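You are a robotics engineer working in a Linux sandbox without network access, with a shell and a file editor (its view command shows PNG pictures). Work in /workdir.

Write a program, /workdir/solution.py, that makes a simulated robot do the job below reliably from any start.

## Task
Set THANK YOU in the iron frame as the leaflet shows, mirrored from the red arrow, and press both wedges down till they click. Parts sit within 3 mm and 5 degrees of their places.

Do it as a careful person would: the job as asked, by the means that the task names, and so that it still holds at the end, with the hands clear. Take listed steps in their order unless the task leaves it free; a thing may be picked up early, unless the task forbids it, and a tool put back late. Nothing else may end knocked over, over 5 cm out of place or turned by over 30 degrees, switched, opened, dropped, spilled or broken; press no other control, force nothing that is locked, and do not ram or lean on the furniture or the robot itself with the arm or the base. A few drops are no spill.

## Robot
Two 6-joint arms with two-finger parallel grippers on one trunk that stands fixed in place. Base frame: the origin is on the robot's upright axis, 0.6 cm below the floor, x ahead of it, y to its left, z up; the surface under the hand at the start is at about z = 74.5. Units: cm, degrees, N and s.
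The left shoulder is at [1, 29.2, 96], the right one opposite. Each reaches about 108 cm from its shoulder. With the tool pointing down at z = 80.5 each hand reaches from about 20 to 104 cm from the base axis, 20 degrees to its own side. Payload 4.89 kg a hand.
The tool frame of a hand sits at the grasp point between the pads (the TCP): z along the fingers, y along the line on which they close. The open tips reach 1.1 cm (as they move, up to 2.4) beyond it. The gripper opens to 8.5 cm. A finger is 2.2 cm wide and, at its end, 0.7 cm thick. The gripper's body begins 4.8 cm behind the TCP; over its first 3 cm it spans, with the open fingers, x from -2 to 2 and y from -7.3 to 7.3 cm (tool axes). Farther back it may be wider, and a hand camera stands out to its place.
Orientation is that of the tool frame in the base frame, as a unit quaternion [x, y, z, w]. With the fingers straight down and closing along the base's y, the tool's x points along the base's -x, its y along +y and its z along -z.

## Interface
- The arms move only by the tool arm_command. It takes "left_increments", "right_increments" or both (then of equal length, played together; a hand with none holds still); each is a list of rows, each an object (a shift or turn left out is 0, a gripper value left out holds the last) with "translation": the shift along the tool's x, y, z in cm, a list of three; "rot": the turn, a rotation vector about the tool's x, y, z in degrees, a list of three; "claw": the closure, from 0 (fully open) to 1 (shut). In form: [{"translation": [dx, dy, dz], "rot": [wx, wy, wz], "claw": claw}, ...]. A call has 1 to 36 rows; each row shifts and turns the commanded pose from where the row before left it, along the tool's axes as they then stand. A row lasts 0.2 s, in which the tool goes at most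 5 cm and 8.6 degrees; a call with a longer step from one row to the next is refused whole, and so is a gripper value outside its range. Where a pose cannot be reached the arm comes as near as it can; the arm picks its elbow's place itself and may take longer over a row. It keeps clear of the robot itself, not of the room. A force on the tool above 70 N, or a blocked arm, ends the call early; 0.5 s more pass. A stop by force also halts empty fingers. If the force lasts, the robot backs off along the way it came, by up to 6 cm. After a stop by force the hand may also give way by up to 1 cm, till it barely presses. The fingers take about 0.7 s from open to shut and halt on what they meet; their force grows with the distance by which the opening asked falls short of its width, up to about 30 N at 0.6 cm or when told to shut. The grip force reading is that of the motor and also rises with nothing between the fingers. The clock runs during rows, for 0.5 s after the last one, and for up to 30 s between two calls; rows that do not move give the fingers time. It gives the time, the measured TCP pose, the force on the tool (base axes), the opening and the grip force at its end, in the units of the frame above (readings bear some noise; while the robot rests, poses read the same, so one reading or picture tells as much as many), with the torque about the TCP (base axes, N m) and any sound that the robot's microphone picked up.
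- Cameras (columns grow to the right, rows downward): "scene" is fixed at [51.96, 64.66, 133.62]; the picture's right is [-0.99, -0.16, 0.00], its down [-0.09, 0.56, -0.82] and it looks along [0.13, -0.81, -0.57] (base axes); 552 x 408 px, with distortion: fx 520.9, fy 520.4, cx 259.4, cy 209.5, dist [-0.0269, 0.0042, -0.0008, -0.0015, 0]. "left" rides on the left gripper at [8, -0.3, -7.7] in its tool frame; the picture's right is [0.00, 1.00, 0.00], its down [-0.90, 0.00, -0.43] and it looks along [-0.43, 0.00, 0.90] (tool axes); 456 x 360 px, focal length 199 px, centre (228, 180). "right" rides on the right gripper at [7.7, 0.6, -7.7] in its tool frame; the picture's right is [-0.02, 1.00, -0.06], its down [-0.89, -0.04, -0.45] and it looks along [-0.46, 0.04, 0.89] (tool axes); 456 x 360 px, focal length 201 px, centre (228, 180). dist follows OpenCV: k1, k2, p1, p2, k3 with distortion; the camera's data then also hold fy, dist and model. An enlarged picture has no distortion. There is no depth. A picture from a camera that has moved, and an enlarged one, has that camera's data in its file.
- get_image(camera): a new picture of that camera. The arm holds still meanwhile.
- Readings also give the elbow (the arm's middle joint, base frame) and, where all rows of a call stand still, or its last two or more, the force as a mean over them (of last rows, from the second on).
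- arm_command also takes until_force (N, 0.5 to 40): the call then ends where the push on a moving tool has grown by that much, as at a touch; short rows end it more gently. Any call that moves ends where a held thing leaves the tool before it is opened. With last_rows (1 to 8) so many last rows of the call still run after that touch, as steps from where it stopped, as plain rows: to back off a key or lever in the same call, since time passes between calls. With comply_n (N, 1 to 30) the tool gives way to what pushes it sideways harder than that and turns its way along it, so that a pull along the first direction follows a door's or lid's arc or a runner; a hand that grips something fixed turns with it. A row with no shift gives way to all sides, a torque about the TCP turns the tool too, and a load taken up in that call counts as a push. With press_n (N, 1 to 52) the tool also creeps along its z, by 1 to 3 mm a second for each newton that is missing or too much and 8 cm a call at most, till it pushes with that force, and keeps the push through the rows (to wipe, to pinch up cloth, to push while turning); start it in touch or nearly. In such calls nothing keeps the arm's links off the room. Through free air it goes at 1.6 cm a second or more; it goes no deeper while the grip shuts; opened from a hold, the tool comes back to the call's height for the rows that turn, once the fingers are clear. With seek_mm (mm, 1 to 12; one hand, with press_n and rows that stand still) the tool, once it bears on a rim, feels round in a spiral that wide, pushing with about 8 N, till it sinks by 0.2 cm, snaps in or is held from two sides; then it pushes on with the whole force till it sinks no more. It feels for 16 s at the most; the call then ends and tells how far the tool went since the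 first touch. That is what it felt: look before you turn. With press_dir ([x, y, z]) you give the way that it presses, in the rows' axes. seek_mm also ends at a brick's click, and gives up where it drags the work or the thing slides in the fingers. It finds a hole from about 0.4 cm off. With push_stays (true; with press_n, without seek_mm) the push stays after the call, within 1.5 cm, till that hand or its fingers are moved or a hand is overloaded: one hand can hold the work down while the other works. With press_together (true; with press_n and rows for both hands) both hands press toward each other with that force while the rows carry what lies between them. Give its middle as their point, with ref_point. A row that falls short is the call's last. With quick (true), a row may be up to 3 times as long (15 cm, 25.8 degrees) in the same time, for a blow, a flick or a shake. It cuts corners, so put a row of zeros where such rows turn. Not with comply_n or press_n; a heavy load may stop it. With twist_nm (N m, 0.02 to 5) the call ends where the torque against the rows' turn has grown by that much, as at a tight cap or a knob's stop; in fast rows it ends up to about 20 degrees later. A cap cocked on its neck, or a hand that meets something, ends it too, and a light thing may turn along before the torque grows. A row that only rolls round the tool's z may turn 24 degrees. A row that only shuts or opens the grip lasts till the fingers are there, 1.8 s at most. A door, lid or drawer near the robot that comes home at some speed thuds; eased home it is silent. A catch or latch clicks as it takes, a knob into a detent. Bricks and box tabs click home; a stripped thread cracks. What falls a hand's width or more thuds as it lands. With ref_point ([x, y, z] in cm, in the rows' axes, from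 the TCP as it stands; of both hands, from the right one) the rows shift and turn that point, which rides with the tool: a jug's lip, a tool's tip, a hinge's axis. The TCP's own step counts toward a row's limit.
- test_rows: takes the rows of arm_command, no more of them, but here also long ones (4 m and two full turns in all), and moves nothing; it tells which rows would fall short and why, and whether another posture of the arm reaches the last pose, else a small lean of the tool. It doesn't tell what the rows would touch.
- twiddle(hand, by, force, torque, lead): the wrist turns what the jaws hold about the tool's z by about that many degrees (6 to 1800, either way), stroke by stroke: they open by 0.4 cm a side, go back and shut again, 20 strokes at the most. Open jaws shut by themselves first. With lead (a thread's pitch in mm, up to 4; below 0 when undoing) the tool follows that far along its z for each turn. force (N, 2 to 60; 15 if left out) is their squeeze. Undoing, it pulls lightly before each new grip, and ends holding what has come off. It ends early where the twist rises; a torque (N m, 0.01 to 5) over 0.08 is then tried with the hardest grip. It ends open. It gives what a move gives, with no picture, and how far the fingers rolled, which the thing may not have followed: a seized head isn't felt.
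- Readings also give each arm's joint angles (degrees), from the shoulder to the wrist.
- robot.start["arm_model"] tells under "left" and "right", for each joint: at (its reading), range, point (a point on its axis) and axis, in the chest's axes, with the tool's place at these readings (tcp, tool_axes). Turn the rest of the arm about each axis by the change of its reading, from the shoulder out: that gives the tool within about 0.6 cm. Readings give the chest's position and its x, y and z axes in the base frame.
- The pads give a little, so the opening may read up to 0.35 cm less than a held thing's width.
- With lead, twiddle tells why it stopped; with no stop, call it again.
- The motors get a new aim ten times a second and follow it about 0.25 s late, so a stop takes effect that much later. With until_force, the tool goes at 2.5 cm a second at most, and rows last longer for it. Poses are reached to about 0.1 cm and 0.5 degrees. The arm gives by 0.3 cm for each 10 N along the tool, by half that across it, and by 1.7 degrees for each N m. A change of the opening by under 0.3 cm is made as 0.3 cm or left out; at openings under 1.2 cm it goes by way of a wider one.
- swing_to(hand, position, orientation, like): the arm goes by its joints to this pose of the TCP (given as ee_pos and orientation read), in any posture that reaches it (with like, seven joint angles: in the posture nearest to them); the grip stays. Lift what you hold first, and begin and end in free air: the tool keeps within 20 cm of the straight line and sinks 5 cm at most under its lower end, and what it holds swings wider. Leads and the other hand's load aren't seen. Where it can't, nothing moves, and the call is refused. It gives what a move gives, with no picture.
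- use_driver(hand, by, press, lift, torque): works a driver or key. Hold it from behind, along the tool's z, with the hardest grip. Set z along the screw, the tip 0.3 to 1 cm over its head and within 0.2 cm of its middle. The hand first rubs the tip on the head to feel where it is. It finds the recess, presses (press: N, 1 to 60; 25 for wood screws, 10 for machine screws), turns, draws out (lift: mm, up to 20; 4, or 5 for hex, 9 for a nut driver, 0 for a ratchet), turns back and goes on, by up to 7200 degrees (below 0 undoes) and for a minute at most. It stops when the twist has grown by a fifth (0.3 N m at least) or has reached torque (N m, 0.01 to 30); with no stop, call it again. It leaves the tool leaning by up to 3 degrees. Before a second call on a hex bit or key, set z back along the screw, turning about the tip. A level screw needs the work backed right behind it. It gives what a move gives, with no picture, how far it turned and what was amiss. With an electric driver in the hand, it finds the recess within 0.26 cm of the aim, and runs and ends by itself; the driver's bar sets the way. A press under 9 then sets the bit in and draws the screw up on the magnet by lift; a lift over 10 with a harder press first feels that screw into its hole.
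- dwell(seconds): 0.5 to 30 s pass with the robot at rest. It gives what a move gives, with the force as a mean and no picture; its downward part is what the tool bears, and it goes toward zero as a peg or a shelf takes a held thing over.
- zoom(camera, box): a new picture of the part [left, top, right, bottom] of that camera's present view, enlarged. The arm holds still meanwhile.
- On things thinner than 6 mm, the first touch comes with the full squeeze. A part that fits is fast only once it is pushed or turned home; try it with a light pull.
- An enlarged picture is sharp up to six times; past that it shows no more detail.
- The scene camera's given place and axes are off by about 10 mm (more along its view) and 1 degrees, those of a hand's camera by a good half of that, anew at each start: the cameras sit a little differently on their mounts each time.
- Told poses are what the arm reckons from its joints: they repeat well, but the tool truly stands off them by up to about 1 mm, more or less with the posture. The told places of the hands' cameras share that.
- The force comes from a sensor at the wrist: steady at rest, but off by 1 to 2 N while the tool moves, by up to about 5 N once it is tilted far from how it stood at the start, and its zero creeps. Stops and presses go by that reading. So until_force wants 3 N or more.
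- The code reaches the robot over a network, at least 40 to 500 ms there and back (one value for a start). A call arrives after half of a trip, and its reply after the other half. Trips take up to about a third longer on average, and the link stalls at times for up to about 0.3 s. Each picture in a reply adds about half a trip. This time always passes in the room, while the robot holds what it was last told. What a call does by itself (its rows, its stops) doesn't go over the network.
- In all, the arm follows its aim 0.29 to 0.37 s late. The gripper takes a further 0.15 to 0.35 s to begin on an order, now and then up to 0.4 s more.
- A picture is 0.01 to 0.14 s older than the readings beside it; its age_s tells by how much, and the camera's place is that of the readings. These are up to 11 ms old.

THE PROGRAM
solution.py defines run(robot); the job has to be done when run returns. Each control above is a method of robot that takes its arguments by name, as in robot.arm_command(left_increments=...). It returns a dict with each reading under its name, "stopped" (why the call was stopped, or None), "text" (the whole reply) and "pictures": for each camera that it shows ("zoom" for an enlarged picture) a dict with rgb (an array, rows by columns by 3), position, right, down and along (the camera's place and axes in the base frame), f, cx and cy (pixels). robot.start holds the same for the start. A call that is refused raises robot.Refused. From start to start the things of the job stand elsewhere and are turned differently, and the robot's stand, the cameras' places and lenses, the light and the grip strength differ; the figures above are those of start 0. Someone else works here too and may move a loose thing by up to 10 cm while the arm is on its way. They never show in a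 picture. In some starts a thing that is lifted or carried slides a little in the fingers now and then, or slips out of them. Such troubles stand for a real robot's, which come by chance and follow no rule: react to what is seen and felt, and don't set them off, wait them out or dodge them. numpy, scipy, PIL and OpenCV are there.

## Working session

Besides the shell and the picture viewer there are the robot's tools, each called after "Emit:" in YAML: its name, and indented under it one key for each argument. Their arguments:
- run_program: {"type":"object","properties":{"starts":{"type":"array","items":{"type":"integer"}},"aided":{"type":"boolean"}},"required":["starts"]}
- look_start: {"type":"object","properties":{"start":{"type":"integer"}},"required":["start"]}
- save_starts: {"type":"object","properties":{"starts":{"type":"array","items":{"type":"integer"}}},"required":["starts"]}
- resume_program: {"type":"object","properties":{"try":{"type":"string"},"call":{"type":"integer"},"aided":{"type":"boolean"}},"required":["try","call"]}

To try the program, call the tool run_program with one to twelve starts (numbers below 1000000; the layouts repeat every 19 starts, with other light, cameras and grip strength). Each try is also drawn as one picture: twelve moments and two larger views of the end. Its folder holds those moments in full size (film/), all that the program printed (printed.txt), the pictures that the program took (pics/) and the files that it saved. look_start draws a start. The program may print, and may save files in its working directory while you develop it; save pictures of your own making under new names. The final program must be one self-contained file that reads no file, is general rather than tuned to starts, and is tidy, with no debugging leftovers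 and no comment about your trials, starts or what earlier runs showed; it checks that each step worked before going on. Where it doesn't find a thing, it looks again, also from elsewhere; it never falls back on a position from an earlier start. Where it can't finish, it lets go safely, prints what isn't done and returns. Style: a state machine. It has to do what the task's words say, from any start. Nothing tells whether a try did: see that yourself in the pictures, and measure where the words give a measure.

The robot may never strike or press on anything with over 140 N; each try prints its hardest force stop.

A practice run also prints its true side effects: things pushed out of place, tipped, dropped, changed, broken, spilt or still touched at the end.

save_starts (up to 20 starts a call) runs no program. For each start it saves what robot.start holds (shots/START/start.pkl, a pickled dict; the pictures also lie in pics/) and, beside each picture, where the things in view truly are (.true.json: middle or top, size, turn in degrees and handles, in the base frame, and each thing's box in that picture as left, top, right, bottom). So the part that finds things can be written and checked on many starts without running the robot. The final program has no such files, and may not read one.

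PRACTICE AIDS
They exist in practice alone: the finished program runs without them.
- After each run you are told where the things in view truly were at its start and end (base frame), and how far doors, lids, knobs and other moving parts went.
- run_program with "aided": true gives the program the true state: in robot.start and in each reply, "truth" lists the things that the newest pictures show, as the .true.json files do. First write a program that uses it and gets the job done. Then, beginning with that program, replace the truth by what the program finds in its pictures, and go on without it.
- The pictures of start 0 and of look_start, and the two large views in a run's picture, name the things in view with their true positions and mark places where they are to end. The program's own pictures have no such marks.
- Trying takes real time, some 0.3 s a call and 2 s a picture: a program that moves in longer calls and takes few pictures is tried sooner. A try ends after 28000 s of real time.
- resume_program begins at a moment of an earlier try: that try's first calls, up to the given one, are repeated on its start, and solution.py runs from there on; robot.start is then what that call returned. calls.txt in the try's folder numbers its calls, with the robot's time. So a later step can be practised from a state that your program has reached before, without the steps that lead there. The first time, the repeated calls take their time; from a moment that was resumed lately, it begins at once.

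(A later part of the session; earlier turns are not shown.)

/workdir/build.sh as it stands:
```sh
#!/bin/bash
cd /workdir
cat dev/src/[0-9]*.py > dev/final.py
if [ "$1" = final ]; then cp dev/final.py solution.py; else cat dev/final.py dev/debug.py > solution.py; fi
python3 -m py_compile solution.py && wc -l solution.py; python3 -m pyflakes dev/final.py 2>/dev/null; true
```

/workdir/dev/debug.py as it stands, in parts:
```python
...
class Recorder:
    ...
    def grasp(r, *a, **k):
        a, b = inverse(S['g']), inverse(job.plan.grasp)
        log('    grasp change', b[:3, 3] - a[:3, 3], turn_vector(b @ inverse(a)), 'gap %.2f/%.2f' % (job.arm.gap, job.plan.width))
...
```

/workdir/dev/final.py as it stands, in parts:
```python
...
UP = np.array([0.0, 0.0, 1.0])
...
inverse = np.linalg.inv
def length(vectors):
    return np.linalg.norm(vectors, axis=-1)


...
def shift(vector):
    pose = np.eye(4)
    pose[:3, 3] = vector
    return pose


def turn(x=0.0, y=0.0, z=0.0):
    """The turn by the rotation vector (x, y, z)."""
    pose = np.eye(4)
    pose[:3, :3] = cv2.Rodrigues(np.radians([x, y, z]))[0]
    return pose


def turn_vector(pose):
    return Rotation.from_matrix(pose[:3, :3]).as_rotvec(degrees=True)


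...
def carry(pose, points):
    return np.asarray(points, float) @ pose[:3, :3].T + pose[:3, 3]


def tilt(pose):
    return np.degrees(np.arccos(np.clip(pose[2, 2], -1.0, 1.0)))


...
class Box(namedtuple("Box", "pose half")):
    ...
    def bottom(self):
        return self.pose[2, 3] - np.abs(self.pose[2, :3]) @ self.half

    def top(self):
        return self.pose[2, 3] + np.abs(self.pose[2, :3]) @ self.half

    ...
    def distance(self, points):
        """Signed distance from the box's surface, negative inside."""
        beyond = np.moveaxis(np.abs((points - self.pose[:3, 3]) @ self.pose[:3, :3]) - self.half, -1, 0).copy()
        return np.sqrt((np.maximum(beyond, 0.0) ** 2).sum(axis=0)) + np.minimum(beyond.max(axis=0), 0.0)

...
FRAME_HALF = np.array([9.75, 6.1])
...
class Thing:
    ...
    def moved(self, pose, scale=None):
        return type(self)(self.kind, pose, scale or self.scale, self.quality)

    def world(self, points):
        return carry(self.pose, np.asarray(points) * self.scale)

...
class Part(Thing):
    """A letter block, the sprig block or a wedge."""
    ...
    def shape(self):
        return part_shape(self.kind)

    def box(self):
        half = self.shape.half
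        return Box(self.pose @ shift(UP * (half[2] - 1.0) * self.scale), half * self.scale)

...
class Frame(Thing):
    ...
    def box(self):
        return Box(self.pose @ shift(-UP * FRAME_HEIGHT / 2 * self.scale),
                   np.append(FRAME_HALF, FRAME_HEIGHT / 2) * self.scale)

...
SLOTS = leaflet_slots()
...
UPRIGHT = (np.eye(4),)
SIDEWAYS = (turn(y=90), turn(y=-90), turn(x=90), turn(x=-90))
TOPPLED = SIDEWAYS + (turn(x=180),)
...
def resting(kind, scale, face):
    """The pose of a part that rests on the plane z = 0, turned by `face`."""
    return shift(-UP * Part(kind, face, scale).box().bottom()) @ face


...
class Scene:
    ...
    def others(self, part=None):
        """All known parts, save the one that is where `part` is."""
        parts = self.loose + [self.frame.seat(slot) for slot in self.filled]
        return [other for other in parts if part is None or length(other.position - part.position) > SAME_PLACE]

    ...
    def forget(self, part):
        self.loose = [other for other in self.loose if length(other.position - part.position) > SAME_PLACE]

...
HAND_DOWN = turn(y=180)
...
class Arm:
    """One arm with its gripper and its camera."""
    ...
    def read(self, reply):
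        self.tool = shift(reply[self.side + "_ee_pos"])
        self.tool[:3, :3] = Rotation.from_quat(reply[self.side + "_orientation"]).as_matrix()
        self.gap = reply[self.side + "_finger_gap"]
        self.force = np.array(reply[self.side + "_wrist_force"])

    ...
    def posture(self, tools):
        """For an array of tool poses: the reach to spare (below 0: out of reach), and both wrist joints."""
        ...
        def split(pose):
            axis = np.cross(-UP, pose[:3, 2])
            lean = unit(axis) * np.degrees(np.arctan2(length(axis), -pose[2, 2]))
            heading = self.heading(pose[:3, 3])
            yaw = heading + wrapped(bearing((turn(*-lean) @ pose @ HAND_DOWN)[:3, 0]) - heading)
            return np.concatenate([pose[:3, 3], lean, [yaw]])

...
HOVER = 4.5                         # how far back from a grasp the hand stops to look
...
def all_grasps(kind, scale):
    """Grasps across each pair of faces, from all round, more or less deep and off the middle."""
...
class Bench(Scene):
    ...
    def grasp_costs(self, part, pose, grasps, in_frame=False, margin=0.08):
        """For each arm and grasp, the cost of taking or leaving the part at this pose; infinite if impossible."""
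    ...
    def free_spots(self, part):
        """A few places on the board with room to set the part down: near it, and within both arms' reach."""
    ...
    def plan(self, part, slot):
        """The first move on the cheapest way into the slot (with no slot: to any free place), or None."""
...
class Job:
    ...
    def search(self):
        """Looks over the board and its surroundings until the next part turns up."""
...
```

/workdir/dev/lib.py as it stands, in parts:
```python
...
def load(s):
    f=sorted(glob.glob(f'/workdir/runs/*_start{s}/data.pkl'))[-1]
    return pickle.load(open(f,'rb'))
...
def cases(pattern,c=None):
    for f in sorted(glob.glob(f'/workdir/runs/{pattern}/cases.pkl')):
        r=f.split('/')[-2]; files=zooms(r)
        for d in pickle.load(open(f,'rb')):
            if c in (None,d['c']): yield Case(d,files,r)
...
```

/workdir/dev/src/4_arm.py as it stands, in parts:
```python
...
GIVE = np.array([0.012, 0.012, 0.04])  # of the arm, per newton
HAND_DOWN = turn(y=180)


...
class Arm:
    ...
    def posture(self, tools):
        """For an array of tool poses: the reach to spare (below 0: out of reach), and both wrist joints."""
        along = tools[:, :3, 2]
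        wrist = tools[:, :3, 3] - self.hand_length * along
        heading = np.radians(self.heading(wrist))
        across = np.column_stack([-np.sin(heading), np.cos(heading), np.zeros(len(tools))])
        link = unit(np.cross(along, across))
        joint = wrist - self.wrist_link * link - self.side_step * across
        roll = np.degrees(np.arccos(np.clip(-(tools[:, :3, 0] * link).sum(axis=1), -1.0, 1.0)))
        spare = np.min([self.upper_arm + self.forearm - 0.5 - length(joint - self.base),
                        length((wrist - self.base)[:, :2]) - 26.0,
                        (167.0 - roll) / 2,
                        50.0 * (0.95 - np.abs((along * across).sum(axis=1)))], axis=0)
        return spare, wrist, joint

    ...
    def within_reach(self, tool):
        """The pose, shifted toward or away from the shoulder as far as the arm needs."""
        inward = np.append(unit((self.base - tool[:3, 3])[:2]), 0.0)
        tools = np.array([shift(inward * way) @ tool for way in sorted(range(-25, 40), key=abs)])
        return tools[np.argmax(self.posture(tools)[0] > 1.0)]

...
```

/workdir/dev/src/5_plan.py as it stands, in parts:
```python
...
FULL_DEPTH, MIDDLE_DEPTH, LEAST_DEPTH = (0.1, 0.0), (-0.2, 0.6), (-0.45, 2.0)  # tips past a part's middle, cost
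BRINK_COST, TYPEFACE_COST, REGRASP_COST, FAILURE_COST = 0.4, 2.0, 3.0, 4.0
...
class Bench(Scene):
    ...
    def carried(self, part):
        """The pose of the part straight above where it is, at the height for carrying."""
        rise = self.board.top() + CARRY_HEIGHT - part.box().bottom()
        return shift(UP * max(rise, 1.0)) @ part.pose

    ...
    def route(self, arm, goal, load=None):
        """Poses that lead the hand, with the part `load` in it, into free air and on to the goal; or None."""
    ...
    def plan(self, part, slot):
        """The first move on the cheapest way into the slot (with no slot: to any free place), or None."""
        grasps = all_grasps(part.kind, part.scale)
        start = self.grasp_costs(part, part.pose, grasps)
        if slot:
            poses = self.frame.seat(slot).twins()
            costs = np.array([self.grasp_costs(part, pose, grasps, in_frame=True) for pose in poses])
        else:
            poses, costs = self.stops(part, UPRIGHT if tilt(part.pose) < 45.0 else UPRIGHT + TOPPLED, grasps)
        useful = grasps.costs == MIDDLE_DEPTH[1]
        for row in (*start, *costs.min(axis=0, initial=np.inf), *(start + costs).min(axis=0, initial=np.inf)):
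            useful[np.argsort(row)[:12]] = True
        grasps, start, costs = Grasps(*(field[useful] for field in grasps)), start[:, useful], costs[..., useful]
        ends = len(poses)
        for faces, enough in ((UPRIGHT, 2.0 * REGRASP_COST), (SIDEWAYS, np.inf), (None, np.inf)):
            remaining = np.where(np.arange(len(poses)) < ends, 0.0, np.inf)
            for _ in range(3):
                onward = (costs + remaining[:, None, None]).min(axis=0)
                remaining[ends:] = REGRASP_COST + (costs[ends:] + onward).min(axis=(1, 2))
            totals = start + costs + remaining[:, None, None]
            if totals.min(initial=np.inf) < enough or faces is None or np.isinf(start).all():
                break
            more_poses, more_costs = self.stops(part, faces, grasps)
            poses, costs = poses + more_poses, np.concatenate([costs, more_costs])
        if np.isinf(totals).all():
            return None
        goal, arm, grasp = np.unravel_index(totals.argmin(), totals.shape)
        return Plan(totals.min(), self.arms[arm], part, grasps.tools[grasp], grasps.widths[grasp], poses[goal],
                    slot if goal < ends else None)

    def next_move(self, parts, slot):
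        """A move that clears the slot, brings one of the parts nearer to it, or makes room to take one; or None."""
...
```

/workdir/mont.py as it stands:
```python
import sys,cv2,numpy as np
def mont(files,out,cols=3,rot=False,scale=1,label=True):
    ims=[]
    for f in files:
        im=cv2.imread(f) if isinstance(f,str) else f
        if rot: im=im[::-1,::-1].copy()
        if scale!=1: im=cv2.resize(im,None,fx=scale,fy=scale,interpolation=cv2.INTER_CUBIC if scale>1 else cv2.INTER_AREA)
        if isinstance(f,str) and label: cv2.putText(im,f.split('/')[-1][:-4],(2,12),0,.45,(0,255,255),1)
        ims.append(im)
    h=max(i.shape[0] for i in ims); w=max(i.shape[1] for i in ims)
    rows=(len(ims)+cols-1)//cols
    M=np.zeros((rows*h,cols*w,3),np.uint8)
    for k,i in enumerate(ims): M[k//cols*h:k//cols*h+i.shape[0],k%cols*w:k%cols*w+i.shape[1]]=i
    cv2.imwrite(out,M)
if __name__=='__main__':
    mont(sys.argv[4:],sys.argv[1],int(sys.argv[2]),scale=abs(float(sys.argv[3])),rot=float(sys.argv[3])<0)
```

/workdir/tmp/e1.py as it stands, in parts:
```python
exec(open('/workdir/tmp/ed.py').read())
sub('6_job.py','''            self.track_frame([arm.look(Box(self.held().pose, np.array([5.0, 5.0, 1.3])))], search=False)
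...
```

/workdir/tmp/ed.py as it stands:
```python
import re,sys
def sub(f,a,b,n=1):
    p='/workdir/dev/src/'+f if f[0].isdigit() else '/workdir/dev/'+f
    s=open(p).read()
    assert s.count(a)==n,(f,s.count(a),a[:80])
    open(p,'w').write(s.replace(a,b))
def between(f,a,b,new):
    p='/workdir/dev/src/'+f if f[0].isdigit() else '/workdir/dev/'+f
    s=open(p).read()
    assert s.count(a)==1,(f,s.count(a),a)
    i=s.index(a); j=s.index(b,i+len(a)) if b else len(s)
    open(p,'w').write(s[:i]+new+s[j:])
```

```bash
cd /workdir; cat > tmp/p62.py <<'E'
exec(open('/workdir/dev/lib.py').read())
run='036_start62'
st,calls=pickle.load(open(f'/workdir/runs/{run}/record.pkl','rb'))
class R: start=st
arms=[Arm(R,k) for k in('right','left')]
c=[c for c in cases(run,'track') if c.by=='look_round'][-1]; B=c.S; B.arms=arms
w=next(p for p in B.loose if p.kind=='wedge'); print(w.pose, 'bottom',w.box().bottom(),'board',B.board.top(),B.board.half,'in board',carry(inverse(B.board.pose),w.position),[p.kind for p in B.loose])
G=all_grasps('wedge',w.scale); s=B.grasp_costs(w,w.pose,G)
print(np.isfinite(s).sum(1))
for i in np.argsort(s[0])[:60:3]: print('%.2f'%s[0,i],G.costs[i],G.widths[i].round(2),G.tools[i][:3,3],turn_vector(inverse(HAND_DOWN)@G.tools[i]))
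print([carry(inverse(B.board.pose),p) for p in B.free_spots(w)])
for k in range(4):
    p=B.plan(w,SLOTS[-1]); print(p and (p.cost,p.arm.side,p.grasp[:3,3],turn_vector(inverse(HAND_DOWN)@p.grasp),p.goal[:3,3],tilt(p.goal)))
    if p: p.arm.failures.append((w.pose@p.grasp@shift(-UP*HOVER),7.0))
E
python3 tmp/p62.py; cat > tmp/elbow.py <<'E'
exec(open('/workdir/dev/lib.py').read())
import re
ok=[];bad=[]
for f in glob.glob('/workdir/runs/0[1-9]*/record.pkl'):
    st,calls=pickle.load(open(f,'rb'))
    class R: start=st
    try: arms={k:Arm(R,k) for k in('right','left')}
    except Exception as e: continue
    for m,k,r in calls:
        if m!='arm_command' or isinstance(r,str): continue
        h='left' if 'left_increments' in k else 'right'; a=arms[h]; a.read(r)
        sp,w,j=a.posture(a.tool[None]); q=r[h+'_joint angles']
        why=re.search(r'out of reach.*\(row \d+: ([^;)]*)',r['text'])
        (bad if why else ok).append((q[3],float(length(j[0]-a.base)),float(sp[0]),f.split('/')[-2],q,why and why.group(1)))
print(len(ok),len(bad))
for o in sorted(ok,key=lambda o:-o[0])[:150:10]: print('ok',np.round(o[:3],1),*o[3:5])
seen=set()
for o in bad:
    key=(o[3],o[5],round(o[0]/5))
    if key not in seen: seen.add(key); print('bad',np.round(o[:3],1),*o[3:])
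E
python3 tmp/elbow.py | cut -c1-190 | head -60
```

```text
[[ -0.     0.72  -0.69  34.88]
 [ -0.     0.69   0.72 -35.65]
 [  1.     0.    -0.    73.89]
 [  0.     0.     0.     1.  ]] bottom 73.01007080002884 board 73.80136219611471 [34.03 14.03  0.39] in board [  5.01 -15.89   0.48] ['E', 'L', 'wedge']
[77  3]
0.77 0.275 3.28 [ 2.19 -0.    0.55] [-127.28   -0.   -127.28]
0.88 0.275 3.28 [ 2.26 -0.   -0.04] [-142.8    -0.   -109.58]
1.51 0.875 3.28 [ 2.55  0.   -0.11] [  0. 105.   0.]
2.07 0.6 3.28 [ 2.49 -0.   -0.  ] [-127.28   -0.   -127.28]
2.09 0.6 3.28 [2.4  0.   0.64] [ 0. 75.  0.]
2.32 0.875 3.28 [ 2.55 -0.    0.11] [-109.58   -0.   -142.8 ]
2.41 0.875 3.28 [ 2.26 -0.    1.18] [-109.58   -0.   -142.8 ]
2.45 0.0 3.28 [ 2.11  0.   -0.57] [  0. 105.   0.]
2.55 0.0 3.28 [ 2.11 -0.    0.57] [-109.58   -0.   -142.8 ]
2.66 0.275 3.28 [ 1.97 -0.    1.1 ] [-109.58   -0.   -142.8 ]
2.77 2.275 3.28 [ 2.74 -0.    0.55] [-127.28   -0.   -127.28]
2.78 0.275 3.28 [2.26 0.   0.04] [ 0. 75.  0.]
3.28 0.0 3.28 [ 1.89  0.   -1.09] [  0. 120.   0.]
3.70 0.275 3.28 [ 1.94  0.   -1.16] [  0. 135.   0.]
3.82 2.275 3.28 [ 2.5  -0.    1.24] [-109.58   -0.   -142.8 ]
3.90 2.0 3.28 [ 2.64  0.   -0.71] [  0. 105.   0.]
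4.08 2.6 2.05 [ 2.57 -0.    0.05] [-69.28  69.28 -69.28]
4.22 2.875 2.05 [2.57 0.55 0.05] [69.28 69.28 69.28]
4.49 2.875 2.05 [ 2.57 -0.55  0.05] [69.28 69.28 69.28]
4.62 4.275 2.05 [2.82 0.55 0.05] [-69.28  69.28 -69.28]
[array([-15.03,  -4.03,   0.39]), array([-30.03,  -4.03,   0.39]), array([14.97,  7.97,  0.39]), array([-26.03, -10.03,   0.39]), array([-23.03,  -3.03,   0.39])]
(np.float64(17.503295007374753), 'right', array([ 1.85, -0.  ,  2.1 ]), array([ -46.59,   -0.  , -173.87]), array([ 55.32, -24.5 ,  74.78]), np.float64(0.0))
(np.float64(21.503295007374753), 'right', array([ 1.85, -0.  ,  2.1 ]), array([ -46.59,   -0.  , -173.87]), array([ 55.32, -24.5 ,  74.78]), np.float64(0.0))
(np.float64(25.503295007374753), 'right', array([ 1.85, -0.  ,  2.1 ]), array([ -46.59,   -0.  , -173.87]), array([ 55.32, -24.5 ,  74.78]), np.float64(0.0))
(np.float64(29.503295007374753), 'right', array([ 1.85, -0.  ,  2.1 ]), array([ -46.59,   -0.  , -173.87]), array([ 55.32, -24.5 ,  74.78]), np.float64(0.0))
21298 54
ok [158.2  15.8   2.4] 036_start62 [36.8, 38.5, 0.0, 158.2, 206.8, 144.6, -96.4]
ok [156.1  17.2   3.2] 025_start24 [-41.0, 18.7, 0.0, 156.1, 203.2, 79.9, -18.3]
ok [155.5  17.7   4. ] 034_start43 [-43.5, 5.5, 0.0, 155.5, 161.0, 89.9, 48.2]
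ok [155.2  17.8   4.2] 017_start5 [-34.0, 5.9, 0.0, 155.2, 161.2, 90.1, -138.6]
ok [154.9  18.    4.1] 025_start24 [11.8, 35.3, 0.0, 154.9, 194.5, 150.1, -94.5]
ok [154.5  18.3   3.3] 025_start24 [-14.8, -5.7, 0.0, 154.5, 149.0, 89.8, 27.8]
ok [154.1  18.5   1.6] 010_start9 [-74.9, -16.2, 0.0, 154.1, 149.8, 56.9, -68.6]
ok [153.7  18.8   3.3] 025_start24 [-14.7, -8.8, 0.0, 153.7, 145.1, 89.8, 27.4]
ok [153.2  19.2   3.6] 014_start5 [-41.8, -8.3, 0.0, 153.2, 144.8, 90.0, 50.5]
ok [153.   19.3   5.6] 017_start5 [-37.4, 7.5, 0.0, 153.0, 160.9, 89.9, -51.9]
ok [152.7  19.5   4.1] 017_start5 [-33.9, -6.7, 0.0, 152.7, 146.0, 90.1, -138.5]
ok [152.4  19.7   4.1] 025_start24 [-34.9, -7.4, 0.0, 152.4, 145.1, 89.9, 41.6]
ok [152.1  19.9   4.1] 025_start24 [-43.3, -8.8, 0.0, 152.1, 143.4, 90.1, -131.9]
ok [150.9  20.7   1.1] 014_start5 [17.6, -24.5, 0.0, 150.9, 141.5, 91.0, 3.3]
ok [150.7  20.9   4.4] 025_start24 [-24.0, 44.0, 0.0, 150.7, 205.9, 30.4, 103.1]
bad [93.5 56.1 25.1] 014_start5 [63.2, 44.4, 0.0, 93.5, 165.7, 99.6, 20.3] the arm would meet the other arm
bad [92.  56.8 24.4] 014_start5 [63.0, 45.7, 0.0, 92.0, 165.1, 99.4, 19.2] the arm would meet the other arm
bad [157.7  16.1   1.9] 036_start62 [33.0, 46.0, 0.0, 157.7, 219.0, 143.8, -102.7] the arm would meet the robot's body
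```

```bash
cd /workdir; python3 - <<'E'
exec(open('tmp/ed.py').read())
sub('4_arm.py','''        spare = np.min([self.upper_arm + self.forearm - 0.5 - length(joint - self.base),
''','''        spare = np.min([self.upper_arm + self.forearm - 0.5 - length(joint - self.base),
                        length(joint - self.base) - FOLDED_REACH,
''')
sub('4_arm.py','''HAND_DOWN = turn(y=180)
''','''FOLDED_REACH = 17.0                    # from shoulder to wrist; any nearer, the arm meets itself
HAND_DOWN = turn(y=180)
''')
sub('5_plan.py','(SIDEWAYS, np.inf), (None, np.inf))','(SIDEWAYS, 6.0 * REGRASP_COST), (None, np.inf))')
E
python3 tmp/p62.py | tail -4
cat > tmp/mc.py <<'E'
exec(open('/workdir/dev/lib.py').read())
seen=set(); rng=np.random.default_rng(int(sys.argv[1])+10*int(sys.argv[2])); N=0
for d in sorted(glob.glob('/workdir/runs/0*/cases.pkl'),reverse=True):
    run=d.split('/')[-2]; s=int(run.split('start')[1])%19
    if s in seen or int(run[:3])<14 or s%2!=int(sys.argv[1]): continue
    st,calls=pickle.load(open(d[:-9]+'/record.pkl','rb'))
    class R: start=st
    c=next((c for c in cases(run) if c.by=='pick'),None)
    if c is None or c.S.filled or len(c.S.loose)!=13: continue
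    seen.add(s); B=c.S; loose0=list(B.loose)
    for trial in range(8):
        B.arms=[Arm(R,k) for k in('right','left')]
        k=rng.choice([*range(11),9,10,10]); slot=SLOTS[k]; B.filled=SLOTS[:k]; B.loose=list(loose0)
        for sl in SLOTS[:k+1]: B.loose.remove(next(p for p in B.loose if p.kind==sl.kind))
        while True:
            xy=rng.uniform(-1,1,2)*(B.board.half[:2]+(4,3.5)); beyond=(np.abs(xy)-B.board.half[:2]).max()
            f=rng.choice([0,0,1,2,1,2,3,4,5]); 
            w=Part(slot.kind,B.board.pose@shift([*xy,B.board.half[2]*(1 if beyond<0 else -1)])@turn(z=rng.uniform(0,360))@resting(slot.kind,B.frame.scale,(UPRIGHT+TOPPLED)[f]),B.frame.scale)
            pts=w.world(w.shape.edges.points)
            if all(b.distance(pts).min()>-0.001 for b in [B.board,B.leaflet,B.frame.box()]+[p.box() for p in B.others()]): break
        B.loose.append(w); o=[]; good=False
        for n in range(7):
            p=B.next_move([w],slot)
            if p is None: o.append('NONE'); break
            p.arm.tool=p.arm.aim=p.arm.rest; p.arm.gap=8.5
            r0=B.route(p.arm,p.part.pose@p.grasp@shift(-UP*HOVER))
            p.arm.tool=p.arm.aim=B.carried(p.part)@p.grasp; p.arm.gap=p.width; B.forget(p.part)
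            goal=B.carried(p.part.moved(p.goal))@p.grasp
            if p.slot:
                along=B.frame.pose[:3,0]; end=-(FRAME_HALF[0]+.7)*np.sign(along@goal[:3,0]); goal=p.arm.within_reach(shift(along*(end-slot.x)*B.frame.scale)@goal)
            r=B.route(p.arm,goal,p.part.moved(B.carried(p.part)))
            z=r and carry(inverse(B.board.pose),[(t@inverse(p.grasp))[:3,3] for t in r])[:,2].max()
            o.append(f"{p.part.kind[:2]}:{p.arm.side[0]}{p.cost:.0f}"+('' if r0 else ' NOWAY0')+(' NOWAY' if not r else f' HIGH{z:.0f}' if z>10 else ''))
            if p.slot: good=True; break
            q=p.part.moved(p.goal); B.loose.append(q)
            if p.part is w: w=q
        N+=1; t=' '.join(o)
        if not good or 'NO' in t or 'HIGH' in t: print(s,slot.kind,'face',f,xy.round(0),t,flush=True)
print('total',N)
E
(timeout 560 python3 tmp/mc.py 0 0 > tmp/p0.txt 2>&1 & timeout 560 python3 tmp/mc.py 1 0 > tmp/p1.txt 2>&1; wait); cat tmp/p0.txt tmp/p1.txt
```

```text
(np.float64(20.49192005911222), 'right', array([ 2.26,  0.  , -0.04]), array([  0., 105.,   0.]), array([ 55.32, -24.5 ,  74.68]), np.float64(90.00000001147426))
(np.float64(20.547945264747877), 'right', array([ 2.26, -0.  , -0.04]), array([-142.8 ,   -0.  , -109.58]), array([ 55.32, -24.5 ,  74.68]), np.float64(89.99999999898147))
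(np.float64(24.491920059112225), 'right', array([ 2.26,  0.  , -0.04]), array([  0., 105.,   0.]), array([ 55.32, -24.5 ,  74.68]), np.float64(90.00000001147426))
(np.float64(24.547945264747877), 'right', array([ 2.26, -0.  , -0.04]), array([-142.8 ,   -0.  , -109.58]), array([ 55.32, -24.5 ,  74.68]), np.float64(89.99999999898147))
total 80
1 sprig face 1 [18. -5.] sp:l14 HIGH10 sp:l2
3 wedge face 1 [26.  4.] we:r2 we:r2 we:r2 we:r2 we:r2 we:r2 we:r2
total 72
```

```bash
cd /workdir; sed -e "s/^        N+=1; t=' '.join(o)/        N+=1; t=' '.join(o)\n        if not good:\n            print(k,[(p.kind,carry(inverse(B.board.pose),p.position)) for p in B.loose]); G=all_grasps(w.kind,w.scale)\n            print('slot',[np.isfinite(B.grasp_costs(w,q,G,in_frame=True)).sum(1) for q in B.frame.seat(slot).twins()])\n            print([carry(inverse(B.board.pose),p) for p in B.free_spots(w)])\n            U=B.stops(w,UPRIGHT,G)[1]; S=B.stops(w,SIDEWAYS,G)[1]; print(np.isfinite(U).any(2).reshape(-1,8,2).sum(1).tolist(), np.isfinite(U.min(0)+S.min(0)).sum(1), tilt(w.pose), np.isfinite(B.grasp_costs(w,w.pose,G)).sum(1)); sys.exit()/" tmp/mc.py > tmp/mc2.py; timeout 500 python3 tmp/mc2.py 1 0
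```

```text
1 sprig face 1 [18. -5.] sp:l14 HIGH10 sp:l2
10 [('L', array([-15.62,   8.08,   1.31])), ('E', array([15.46,  0.51,  1.32])), ('wedge', array([22.1 , -4.03,  1.24]))]
slot [array([16, 20]), array([16, 20])]
[array([22.1 , -4.03,  0.39]), array([13.1 , -5.03,  0.39]), array([15.1 ,  7.97,  0.39]), array([ 18.1 , -10.03,   0.39]), array([  8.1 , -10.03,   0.39])]
[[8, 8], [8, 8], [8, 8], [8, 8], [8, 8]] [56 56] 89.99999999233225 [204 143]
```

```bash
cd /workdir; python3 - <<'E'
exec(open('tmp/ed.py').read())
sub('5_plan.py','useful = grasps.costs == MIDDLE_DEPTH[1]\n','useful = (grasps.costs == MIDDLE_DEPTH[1]) | toppled\n')
sub('5_plan.py','UPRIGHT if tilt(part.pose) < 45.0 else UPRIGHT + TOPPLED','UPRIGHT + TOPPLED if toppled else UPRIGHT')
sub('5_plan.py','''        grasps = all_grasps(part.kind, part.scale)
        start''','''        grasps, toppled = all_grasps(part.kind, part.scale), tilt(part.pose) >= 45.0
        start''')
E
time python3 tmp/p62.py | tail -4; sed -i 's/range(8):/range(int(sys.argv[3])):/' tmp/mc.py
(timeout 1500 python3 tmp/mc.py 0 1 6 > tmp/p0.txt 2>&1 & timeout 1500 python3 tmp/mc.py 1 0 8 > tmp/p1.txt 2>&1; wait); cat tmp/p0.txt tmp/p1.txt
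```

```text
(np.float64(20.187589855150488), 'right', array([ 2.26,  0.  , -0.04]), array([  0., 105.,   0.]), array([ 55.32, -24.5 ,  74.68]), np.float64(89.99999999898147))
(np.float64(20.187589855150488), 'right', array([ 2.26, -0.  , -0.04]), array([-142.8 ,   -0.  , -109.58]), array([ 55.32, -24.5 ,  74.68]), np.float64(89.99999999898147))
(np.float64(24.187589855150488), 'right', array([ 2.26,  0.  , -0.04]), array([  0., 105.,   0.]), array([ 55.32, -24.5 ,  74.68]), np.float64(89.99999999898147))
(np.float64(24.187589855150488), 'right', array([ 2.26, -0.  , -0.04]), array([-142.8 ,   -0.  , -109.58]), array([ 55.32, -24.5 ,  74.68]), np.float64(89.99999999898147))
14 sprig face 2 [5. 9.] sp:r15 HIGH10 sp:l2
total 60
1 sprig face 1 [18. -5.] sp:l13 HIGH10 sp:l2
total 72
real	0m46.074s
user	0m44.431s
sys	0m1.241s
```

```bash
cd /workdir; ./build.sh; cp dev/final.py dev/versions/v037.py; grep -n "FAULTS =" solution.py
```

```text
1904 solution.py
1810:MOST_SETBACKS = 12; FAULTS = 0
```

Emit:
run_program:
  starts: [62,50,61,24]

```text
start 62: the program ran to its end; ended at 709 s after 375 calls; force stops 0; side effects: none; picture: runs/037_start62/film.png
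truly, at the start (base frame, cm): letter t block middle [35.7, -68.8, 75.0], turned -60.0 degrees; letter h block middle [39.3, -63.2, 75.0], turned 5.0 degrees; letter a block middle [52.0, -15.8, 75.0], turned 122.0 degrees; letter n block middle [51.3, -60.9, 75.0], turned -53.0 degrees; letter k block middle [72.8, -24.7, 75.0], turned 127.0 degrees; letter y block middle [33.4, -61.4, 75.0], turned 12.0 degrees; letter o block middle [55.6, -55.1, 75.0], turned 158.0 degrees; letter u block middle [58.3, -14.0, 75.0], turned 56.0 degrees; sprig block middle [72.4, -17.1, 75.0], turned 24.0 degrees; brass wedge middle [34.8, -35.6, 74.0], turned -45.0 degrees; brass wedge middle [34.7, -50.2, 74.9], turned 88.0 degrees; letter l block middle [65.9, -30.2, 75.0], turned -116.0 degrees; iron type frame middle [51.5, -39.8, 74.6], turned -121.0 degrees; green project board middle [51.1, -39.5, 73.5], turned -121.0 degrees
truly, at the end (base frame, cm): letter t block middle [50.4, -47.0, 75.5], turned -121.0 degrees; letter h block middle [51.7, -44.8, 75.5], turned -121.0 degrees; letter a block middle [53.2, -42.3, 75.5], turned -121.0 degrees; letter n block middle [54.8, -39.6, 75.5], turned -121.0 degrees; letter k block middle [56.3, -37.0, 75.5], turned -121.0 degrees; letter y block middle [45.8, -44.2, 75.5], turned -121.0 degrees; letter o block middle [47.3, -41.7, 75.5], turned 59.0 degrees; letter u block middle [48.8, -39.0, 75.5], turned -121.0 degrees; sprig block middle [50.9, -35.5, 75.5], turned -121.0 degrees; brass wedge middle [52.8, -32.4, 75.4], turned 60.0 degrees; brass wedge middle [57.4, -35.1, 75.4], turned -121.0 degrees; letter e block middle [43.5, -53.2, 74.9], turned -123.0 degrees; iron type frame middle [51.5, -39.8, 74.6], turned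 -121.0 degrees; green project board middle [51.1, -39.5, 73.5], turned -121.0 degrees
THANK YOU is set, and both wedges have clicked.

start 50: the program ran to its end; ended at 881 s after 413 calls; force stops 0; side effects: none; picture: runs/037_start50/film.png
truly, at the start (base frame, cm): letter t block middle [58.3, 3.8, 75.7], turned -16.0 degrees; letter h block middle [75.7, -1.5, 75.7], turned 4.0 degrees; letter a block middle [81.4, 6.8, 75.7], turned 63.0 degrees; letter n block middle [53.2, -49.1, 75.7], turned -156.0 degrees; letter k block middle [57.9, -5.1, 75.7], turned -157.0 degrees; letter y block middle [52.9, -42.3, 75.7], turned -135.0 degrees; letter o block middle [70.3, -58.9, 75.0], turned -179.0 degrees; letter u block middle [82.8, -16.4, 75.6], turned 136.0 degrees; sprig block middle [50.3, -20.0, 75.6], turned -74.0 degrees; brass wedge middle [80.1, -33.8, 74.7], turned 2.0 degrees; brass wedge middle [78.8, -26.6, 75.6], turned 9.0 degrees; letter e block middle [62.9, -35.0, 75.9], turned -106.0 degrees; iron type frame middle [66.7, -19.9, 75.4], turned -104.0 degrees; green project board middle [66.3, -19.8, 74.2], turned -104.0 degrees; letter l block middle [78.1, -6.7, 75.9], turned -99.0 degrees
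truly, at the end (base frame, cm): letter t block middle [67.7, -27.0, 76.2], turned -104.0 degrees; letter h block middle [68.3, -24.6, 76.2], turned -104.0 degrees; letter a block middle [69.0, -21.8, 76.2], turned -104.0 degrees; letter n block middle [69.8, -18.9, 76.2], turned 76.0 degrees; letter k block middle [70.5, -16.0, 76.2], turned -104.0 degrees; letter y block middle [62.6, -25.6, 76.2], turned -105.0 degrees; letter o block middle [63.3, -22.9, 76.2], turned 75.0 degrees; letter u block middle [64.1, -19.9, 76.2], turned -104.0 degrees; sprig block middle [65.0, -16.1, 76.2], turned -104.0 degrees; brass wedge middle [65.9, -12.6, 76.1], turned -104.0 degrees; brass wedge middle [71.0, -13.9, 76.1], turned -105.0 degrees
Setback in pick: stopped in row 6 (right hand): the held thing left the tool; the commanded pose is now the measured one
THANK YOU is set, and both wedges have clicked.

start 61: the program ran to its end; ended at 898 s after 406 calls; force stops 0; side effects: none; picture: runs/037_start61/film.png
truly, at the start (base frame, cm): letter t block middle [61.3, -29.5, 75.6], turned 116.0 degrees; letter h block middle [76.4, 35.4, 75.6], turned 178.0 degrees; letter a block middle [75.5, -31.0, 75.6], turned 136.0 degrees; letter n block middle [54.7, 5.3, 75.6], turned -97.0 degrees; letter k block middle [80.9, -1.8, 75.3], turned -35.0 degrees; letter y block middle [81.9, 14.6, 75.2], turned -101.0 degrees; letter o block middle [61.1, -20.2, 75.6], turned 45.0 degrees; letter u block middle [50.2, 14.5, 74.8], turned 129.0 degrees; sprig block middle [58.9, 30.7, 75.6], turned 161.0 degrees; brass wedge middle [52.5, -2.9, 75.5], turned 1.0 degrees; brass wedge middle [80.9, -8.7, 74.6], turned -17.0 degrees; letter e block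 middle [65.3, -11.4, 75.6], turned -95.0 degrees; letter l block middle [74.7, 20.8, 75.6], turned -88.0 degrees; iron type frame middle [66.2, 4.9, 75.2], turned -93.0 degrees; green project board middle [65.8, 4.9, 74.1], turned -93.0 degrees
truly, at the end (base frame, cm): letter t block middle [68.5, -2.0, 76.1], turned -94.0 degrees; letter h block middle [68.7, 0.5, 76.1], turned 87.0 degrees; letter a block middle [68.9, 3.4, 76.1], turned -93.0 degrees; letter n block middle [69.1, 6.5, 76.1], turned -93.0 degrees; letter k block middle [69.2, 9.4, 76.1], turned -93.0 degrees; letter y block middle [63.3, -1.6, 76.1], turned -93.0 degrees; letter o block middle [63.5, 1.3, 76.1], turned -93.0 degrees; letter u block middle [63.6, 4.3, 76.1], turned -94.0 degrees; sprig block middle [63.9, 8.3, 76.1], turned -93.0 degrees; brass wedge middle [69.4, 11.6, 76.0], turned -93.0 degrees; brass wedge middle [64.1, 11.9, 76.0], turned -94.0 degrees
Setback in pick: the K does not lie as it did
THANK YOU is set, and both wedges have clicked.

start 24: the program ran to its end; ended at 730 s after 362 calls; force stops 0; side effects: none; picture: runs/037_start24/film.png
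truly, at the start (base frame, cm): letter t block middle [35.7, -68.8, 75.0], turned -60.0 degrees; letter h block middle [39.3, -63.2, 75.0], turned 5.0 degrees; letter a block middle [52.0, -15.8, 75.0], turned 122.0 degrees; letter n block middle [51.3, -60.9, 75.0], turned -53.0 degrees; letter k block middle [72.8, -24.7, 75.0], turned 127.0 degrees; letter y block middle [33.4, -61.4, 75.0], turned 12.0 degrees; letter o block middle [55.6, -55.1, 75.0], turned 158.0 degrees; letter u block middle [58.3, -14.0, 75.0], turned 56.0 degrees; sprig block middle [72.4, -17.1, 75.0], turned 24.0 degrees; brass wedge middle [34.6, -35.4, 74.0], turned -42.0 degrees; brass wedge middle [34.7, -50.2, 74.9], turned 88.0 degrees; letter e block middle [43.5, -53.2, 74.9], turned -123.0 degrees; iron type frame middle [51.5, -39.8, 74.6], turned -121.0 degrees; green project board middle [51.1, -39.5, 73.5], turned -121.0 degrees; letter l block middle [65.9, -30.2, 75.0], turned -116.0 degrees; greeting leaflet middle [78.0, -47.7, 86.3], turned -119.0 degrees
truly, at the end (base frame, cm): letter t block middle [50.3, -47.1, 75.5], turned -121.0 degrees; letter h block middle [51.6, -44.9, 75.5], turned -121.0 degrees; letter a block middle [53.1, -42.4, 75.5], turned -121.0 degrees; letter n block middle [54.7, -39.7, 75.5], turned -121.0 degrees; letter k block middle [56.2, -37.1, 75.5], turned -121.0 degrees; letter y block middle [45.7, -44.2, 75.5], turned -121.0 degrees; letter o block middle [47.2, -41.7, 75.5], turned 59.0 degrees; letter u block middle [48.8, -39.1, 75.5], turned -121.0 degrees; sprig block middle [50.9, -35.6, 75.5], turned -121.0 degrees; brass wedge middle [52.7, -32.4, 75.4], turned 58.0 degrees; brass wedge middle [57.3, -35.2, 75.4],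 turned -121.0 degrees; letter e block middle [43.5, -53.2, 74.9], turned -123.0 degrees; iron type frame middle [51.4, -39.8, 74.6], turned -121.0 degrees; green project board middle [51.1, -39.5, 73.5], turned -121.0 degrees
THANK YOU is set, and both wedges have clicked.
```

```bash
cd /workdir; ./build.sh final; for s in 62 50 61 24; do echo $s; grep -h "^\[pick.*STOP\|PRINT" runs/037_start$s/log.txt | cut -c1-170; done
```

```text
1805 solution.py
62
[pick] #317 t=587 pic=103 cpu=58 wedge right 20.192 STOP [ 34.87 -35.65  73.97] [ 2.26  0.   -0.04] [  0. 105.   0.]
[pick] #330 t=622 pic=105 cpu=61 wedge right 15.043 STOP [ 55.34 -24.52  74.74] [ 1.72 -0.    1.88] [ -46.59   -0.   -173.87]
PRINT THANK YOU is set, and both wedges have clicked.
50
[pick] #326 t=687 pic=104 cpu=64 wedge right 21.917 STOP [ 80.02 -33.84  74.75] [-2.19  0.    0.55] [ -0. -90.  -0.]
[pick] #339 t=729 pic=106 cpu=67 wedge right 16.370 STOP [ 72.72 -35.87  75.59] [-1.72  0.    1.88] [  0. -30.   0.]
PRINT Setback in pick: stopped in row 6 (right hand): the held thing left the tool; the commanded pose is now the measured one
PRINT THANK YOU is set, and both wedges have clicked.
61
PRINT Setback in pick: the K does not lie as it did
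[pick] #221 t=492 pic=82 cpu=41 Y left 8.352 STOP [81.79 14.64 75.06] [-0.   -0.58  2.17] [-11.77 -11.77 -89.44]
[pick] #348 t=748 pic=112 cpu=72 wedge right 21.918 STOP [80.87 -8.6  74.58] [-2.19  0.    0.55] [ -0. -90.  -0.]
[pick] #362 t=797 pic=114 cpu=75 wedge right 15.976 STOP [ 60.39 -17.25  75.35] [-1.72  0.    1.88] [  0. -30.   0.]
PRINT THANK YOU is set, and both wedges have clicked.
24
[pick] #305 t=603 pic=103 cpu=58 wedge right 20.196 STOP [ 34.67 -35.5   73.93] [ 2.26  0.   -0.04] [  0. 105.   0.]
[pick] #318 t=639 pic=105 cpu=60 wedge right 15.043 STOP [ 55.29 -24.53  74.75] [ 1.72 -0.    1.88] [ -46.59   -0.   -173.87]
PRINT THANK YOU is set, and both wedges have clicked.
```

```bash
cd /workdir && diff solution.py dev/versions/v037.py && echo same && wc -l solution.py && python3 -c "import ast;ast.parse(open('solution.py').read())" && sed -n 1,140p solution.py
```

```text
same
1805 solution.py
"""Sets THANK YOU in the iron type frame and locks both rows with the brass wedges.

Models of the frame and of the parts are fitted to enlarged pictures of the hand cameras, a
planner picks grasps (and regrasps on the board where needed), and the state machine in `Job`
moves one part after the other, checking each step. Units: cm, degrees, N.
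"""
import contextlib
import itertools
from collections import Counter, namedtuple
from functools import cached_property, lru_cache

import cv2
import numpy as np
from scipy import ndimage
from scipy.optimize import least_squares, minimize
from scipy.spatial.transform import Rotation

# ------------------------------------------------------------------------------------------------
# Geometry. A pose is a 4 x 4 matrix.

UP = np.array([0.0, 0.0, 1.0])
CORNERS = np.array(list(itertools.product((-1.0, 1.0), repeat=3)))
SQUARE = np.array([[1.0, 1.0], [-1.0, 1.0], [-1.0, -1.0], [1.0, -1.0]])
inverse = np.linalg.inv


def length(vectors):
    return np.linalg.norm(vectors, axis=-1)


def unit(vectors):
    return vectors / np.maximum(length(vectors), 1e-9)[..., None]


def wrapped(angle):
    return (angle + 180.0) % 360.0 - 180.0


def bearing(vector):
    return np.degrees(np.arctan2(vector[1], vector[0]))


def shift(vector):
    pose = np.eye(4)
    pose[:3, 3] = vector
    return pose


def turn(x=0.0, y=0.0, z=0.0):
    """The turn by the rotation vector (x, y, z)."""
    pose = np.eye(4)
    pose[:3, :3] = cv2.Rodrigues(np.radians([x, y, z]))[0]
    return pose


def turn_vector(pose):
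    return Rotation.from_matrix(pose[:3, :3]).as_rotvec(degrees=True)


def placed(pose, position):
    """The orientation of `pose` at another position."""
    return shift(position - pose[:3, 3]) @ pose


def carry(pose, points):
    return np.asarray(points, float) @ pose[:3, :3].T + pose[:3, 3]


def tilt(pose):
    return np.degrees(np.arccos(np.clip(pose[2, 2], -1.0, 1.0)))


def at_height(points, z):
    return np.column_stack([points, np.full(len(points), z)])


class Box(namedtuple("Box", "pose half")):
    def corners(self):
        return carry(self.pose, CORNERS * self.half)

    def bottom(self):
        return self.pose[2, 3] - np.abs(self.pose[2, :3]) @ self.half

    def top(self):
        return self.pose[2, 3] + np.abs(self.pose[2, :3]) @ self.half

    def grown(self, margin):
        return Box(self.pose, self.half + margin)

    def distance(self, points):
        """Signed distance from the box's surface, negative inside."""
        beyond = np.moveaxis(np.abs((points - self.pose[:3, 3]) @ self.pose[:3, :3]) - self.half, -1, 0).copy()
        return np.sqrt((np.maximum(beyond, 0.0) ** 2).sum(axis=0)) + np.minimum(beyond.max(axis=0), 0.0)

    def plan_distance(self, points):
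        """The same as seen from above: the box counts as endless along its most upright axis."""
        endless = np.where(np.arange(3) == np.abs(self.pose[2, :3]).argmax(), 1e3, self.half)
        return Box(self.pose, endless).distance(points)


# ------------------------------------------------------------------------------------------------
# The kit at scale 1; its true scale is measured. In the axes of the frame and of each part,
# x points to the arrow's end of a row and y to the head of the letters.

FRAME_HALF = np.array([9.75, 6.1])
FRAME_HEIGHT = 1.55
CHANNEL_HALF = np.array([8.155, 1.75])
CHANNEL_DEPTH = 1.0
ROW_Y = (2.75, -2.75)
ARROW = (9.0, 2.75, 0.0)
ROWS = (("T", "H", "A", "N", "K"), ("Y", "O", "U", "sprig"))
SPARES = ("E", "L")
WEDGE = "wedge"
SYMMETRIC = ("H", "N", "O", WEDGE)  # the same after half a turn
WIDTHS = {"T": 2.3, "H": 2.9, "A": 3.1, "N": 3.3, "K": 2.7, "Y": 2.5, "O": 3.5, "U": 2.8,
          "sprig": 5.53, "E": 2.45, "L": 2.1, WEDGE: 1.8}
PLAY = 0.03
BEVEL = 0.02
INK_Z = 1.33


def mirrored(half, flip=(-1, 1)):
    return half + [(x * flip[0], y * flip[1]) for x, y in reversed(half)]


def half_turned(half):
    return half + [(-x, -y) for x, y in half]


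LEAF = [(-87, 11), (-116, 27), (-137, 62), (-151, 135), (-89, 116), (-54, 94), (-37, 62), (-30, 11)]
STALK = [(-258, 0), (-209, 30), (-173, 42), (-135, 33), (-100, 11)]
STALK += [(x + 120 * pair, y) for pair in range(3) for x, y in LEAF] + [(257, 11)]
GLYPHS = {  # outlines of the mirrored faces, in tenths of a millimetre
    "T": [mirrored([(97, 150), (97, 92), (29, 92), (29, -150)])],
    "H": [mirrored([(69, 29), (69, 150), (127, 150), (127, -150), (69, -150), (69, -29)])],
    "A": [mirrored([(30, 150), (137, -150), (75, -150), (56, -96)]), [(0, 64), (35, -38), (-35, -38)]],
    "N": [half_turned([(147, 150), (80, 150), (-89, -66), (-89, 150), (-147, 150)])],
    "K": [[(117, 150), (59, 150), (59, 36), (-45, 150), (-121, 150), (-13, 29), (-121, -150),
           (-55, -150), (28, -15), (59, -49), (59, -150), (117, -150)]],
    "Y": [mirrored([(0, 54), (50, 150), (107, 150), (107, 135), (29, -17), (29, -150)])],
```

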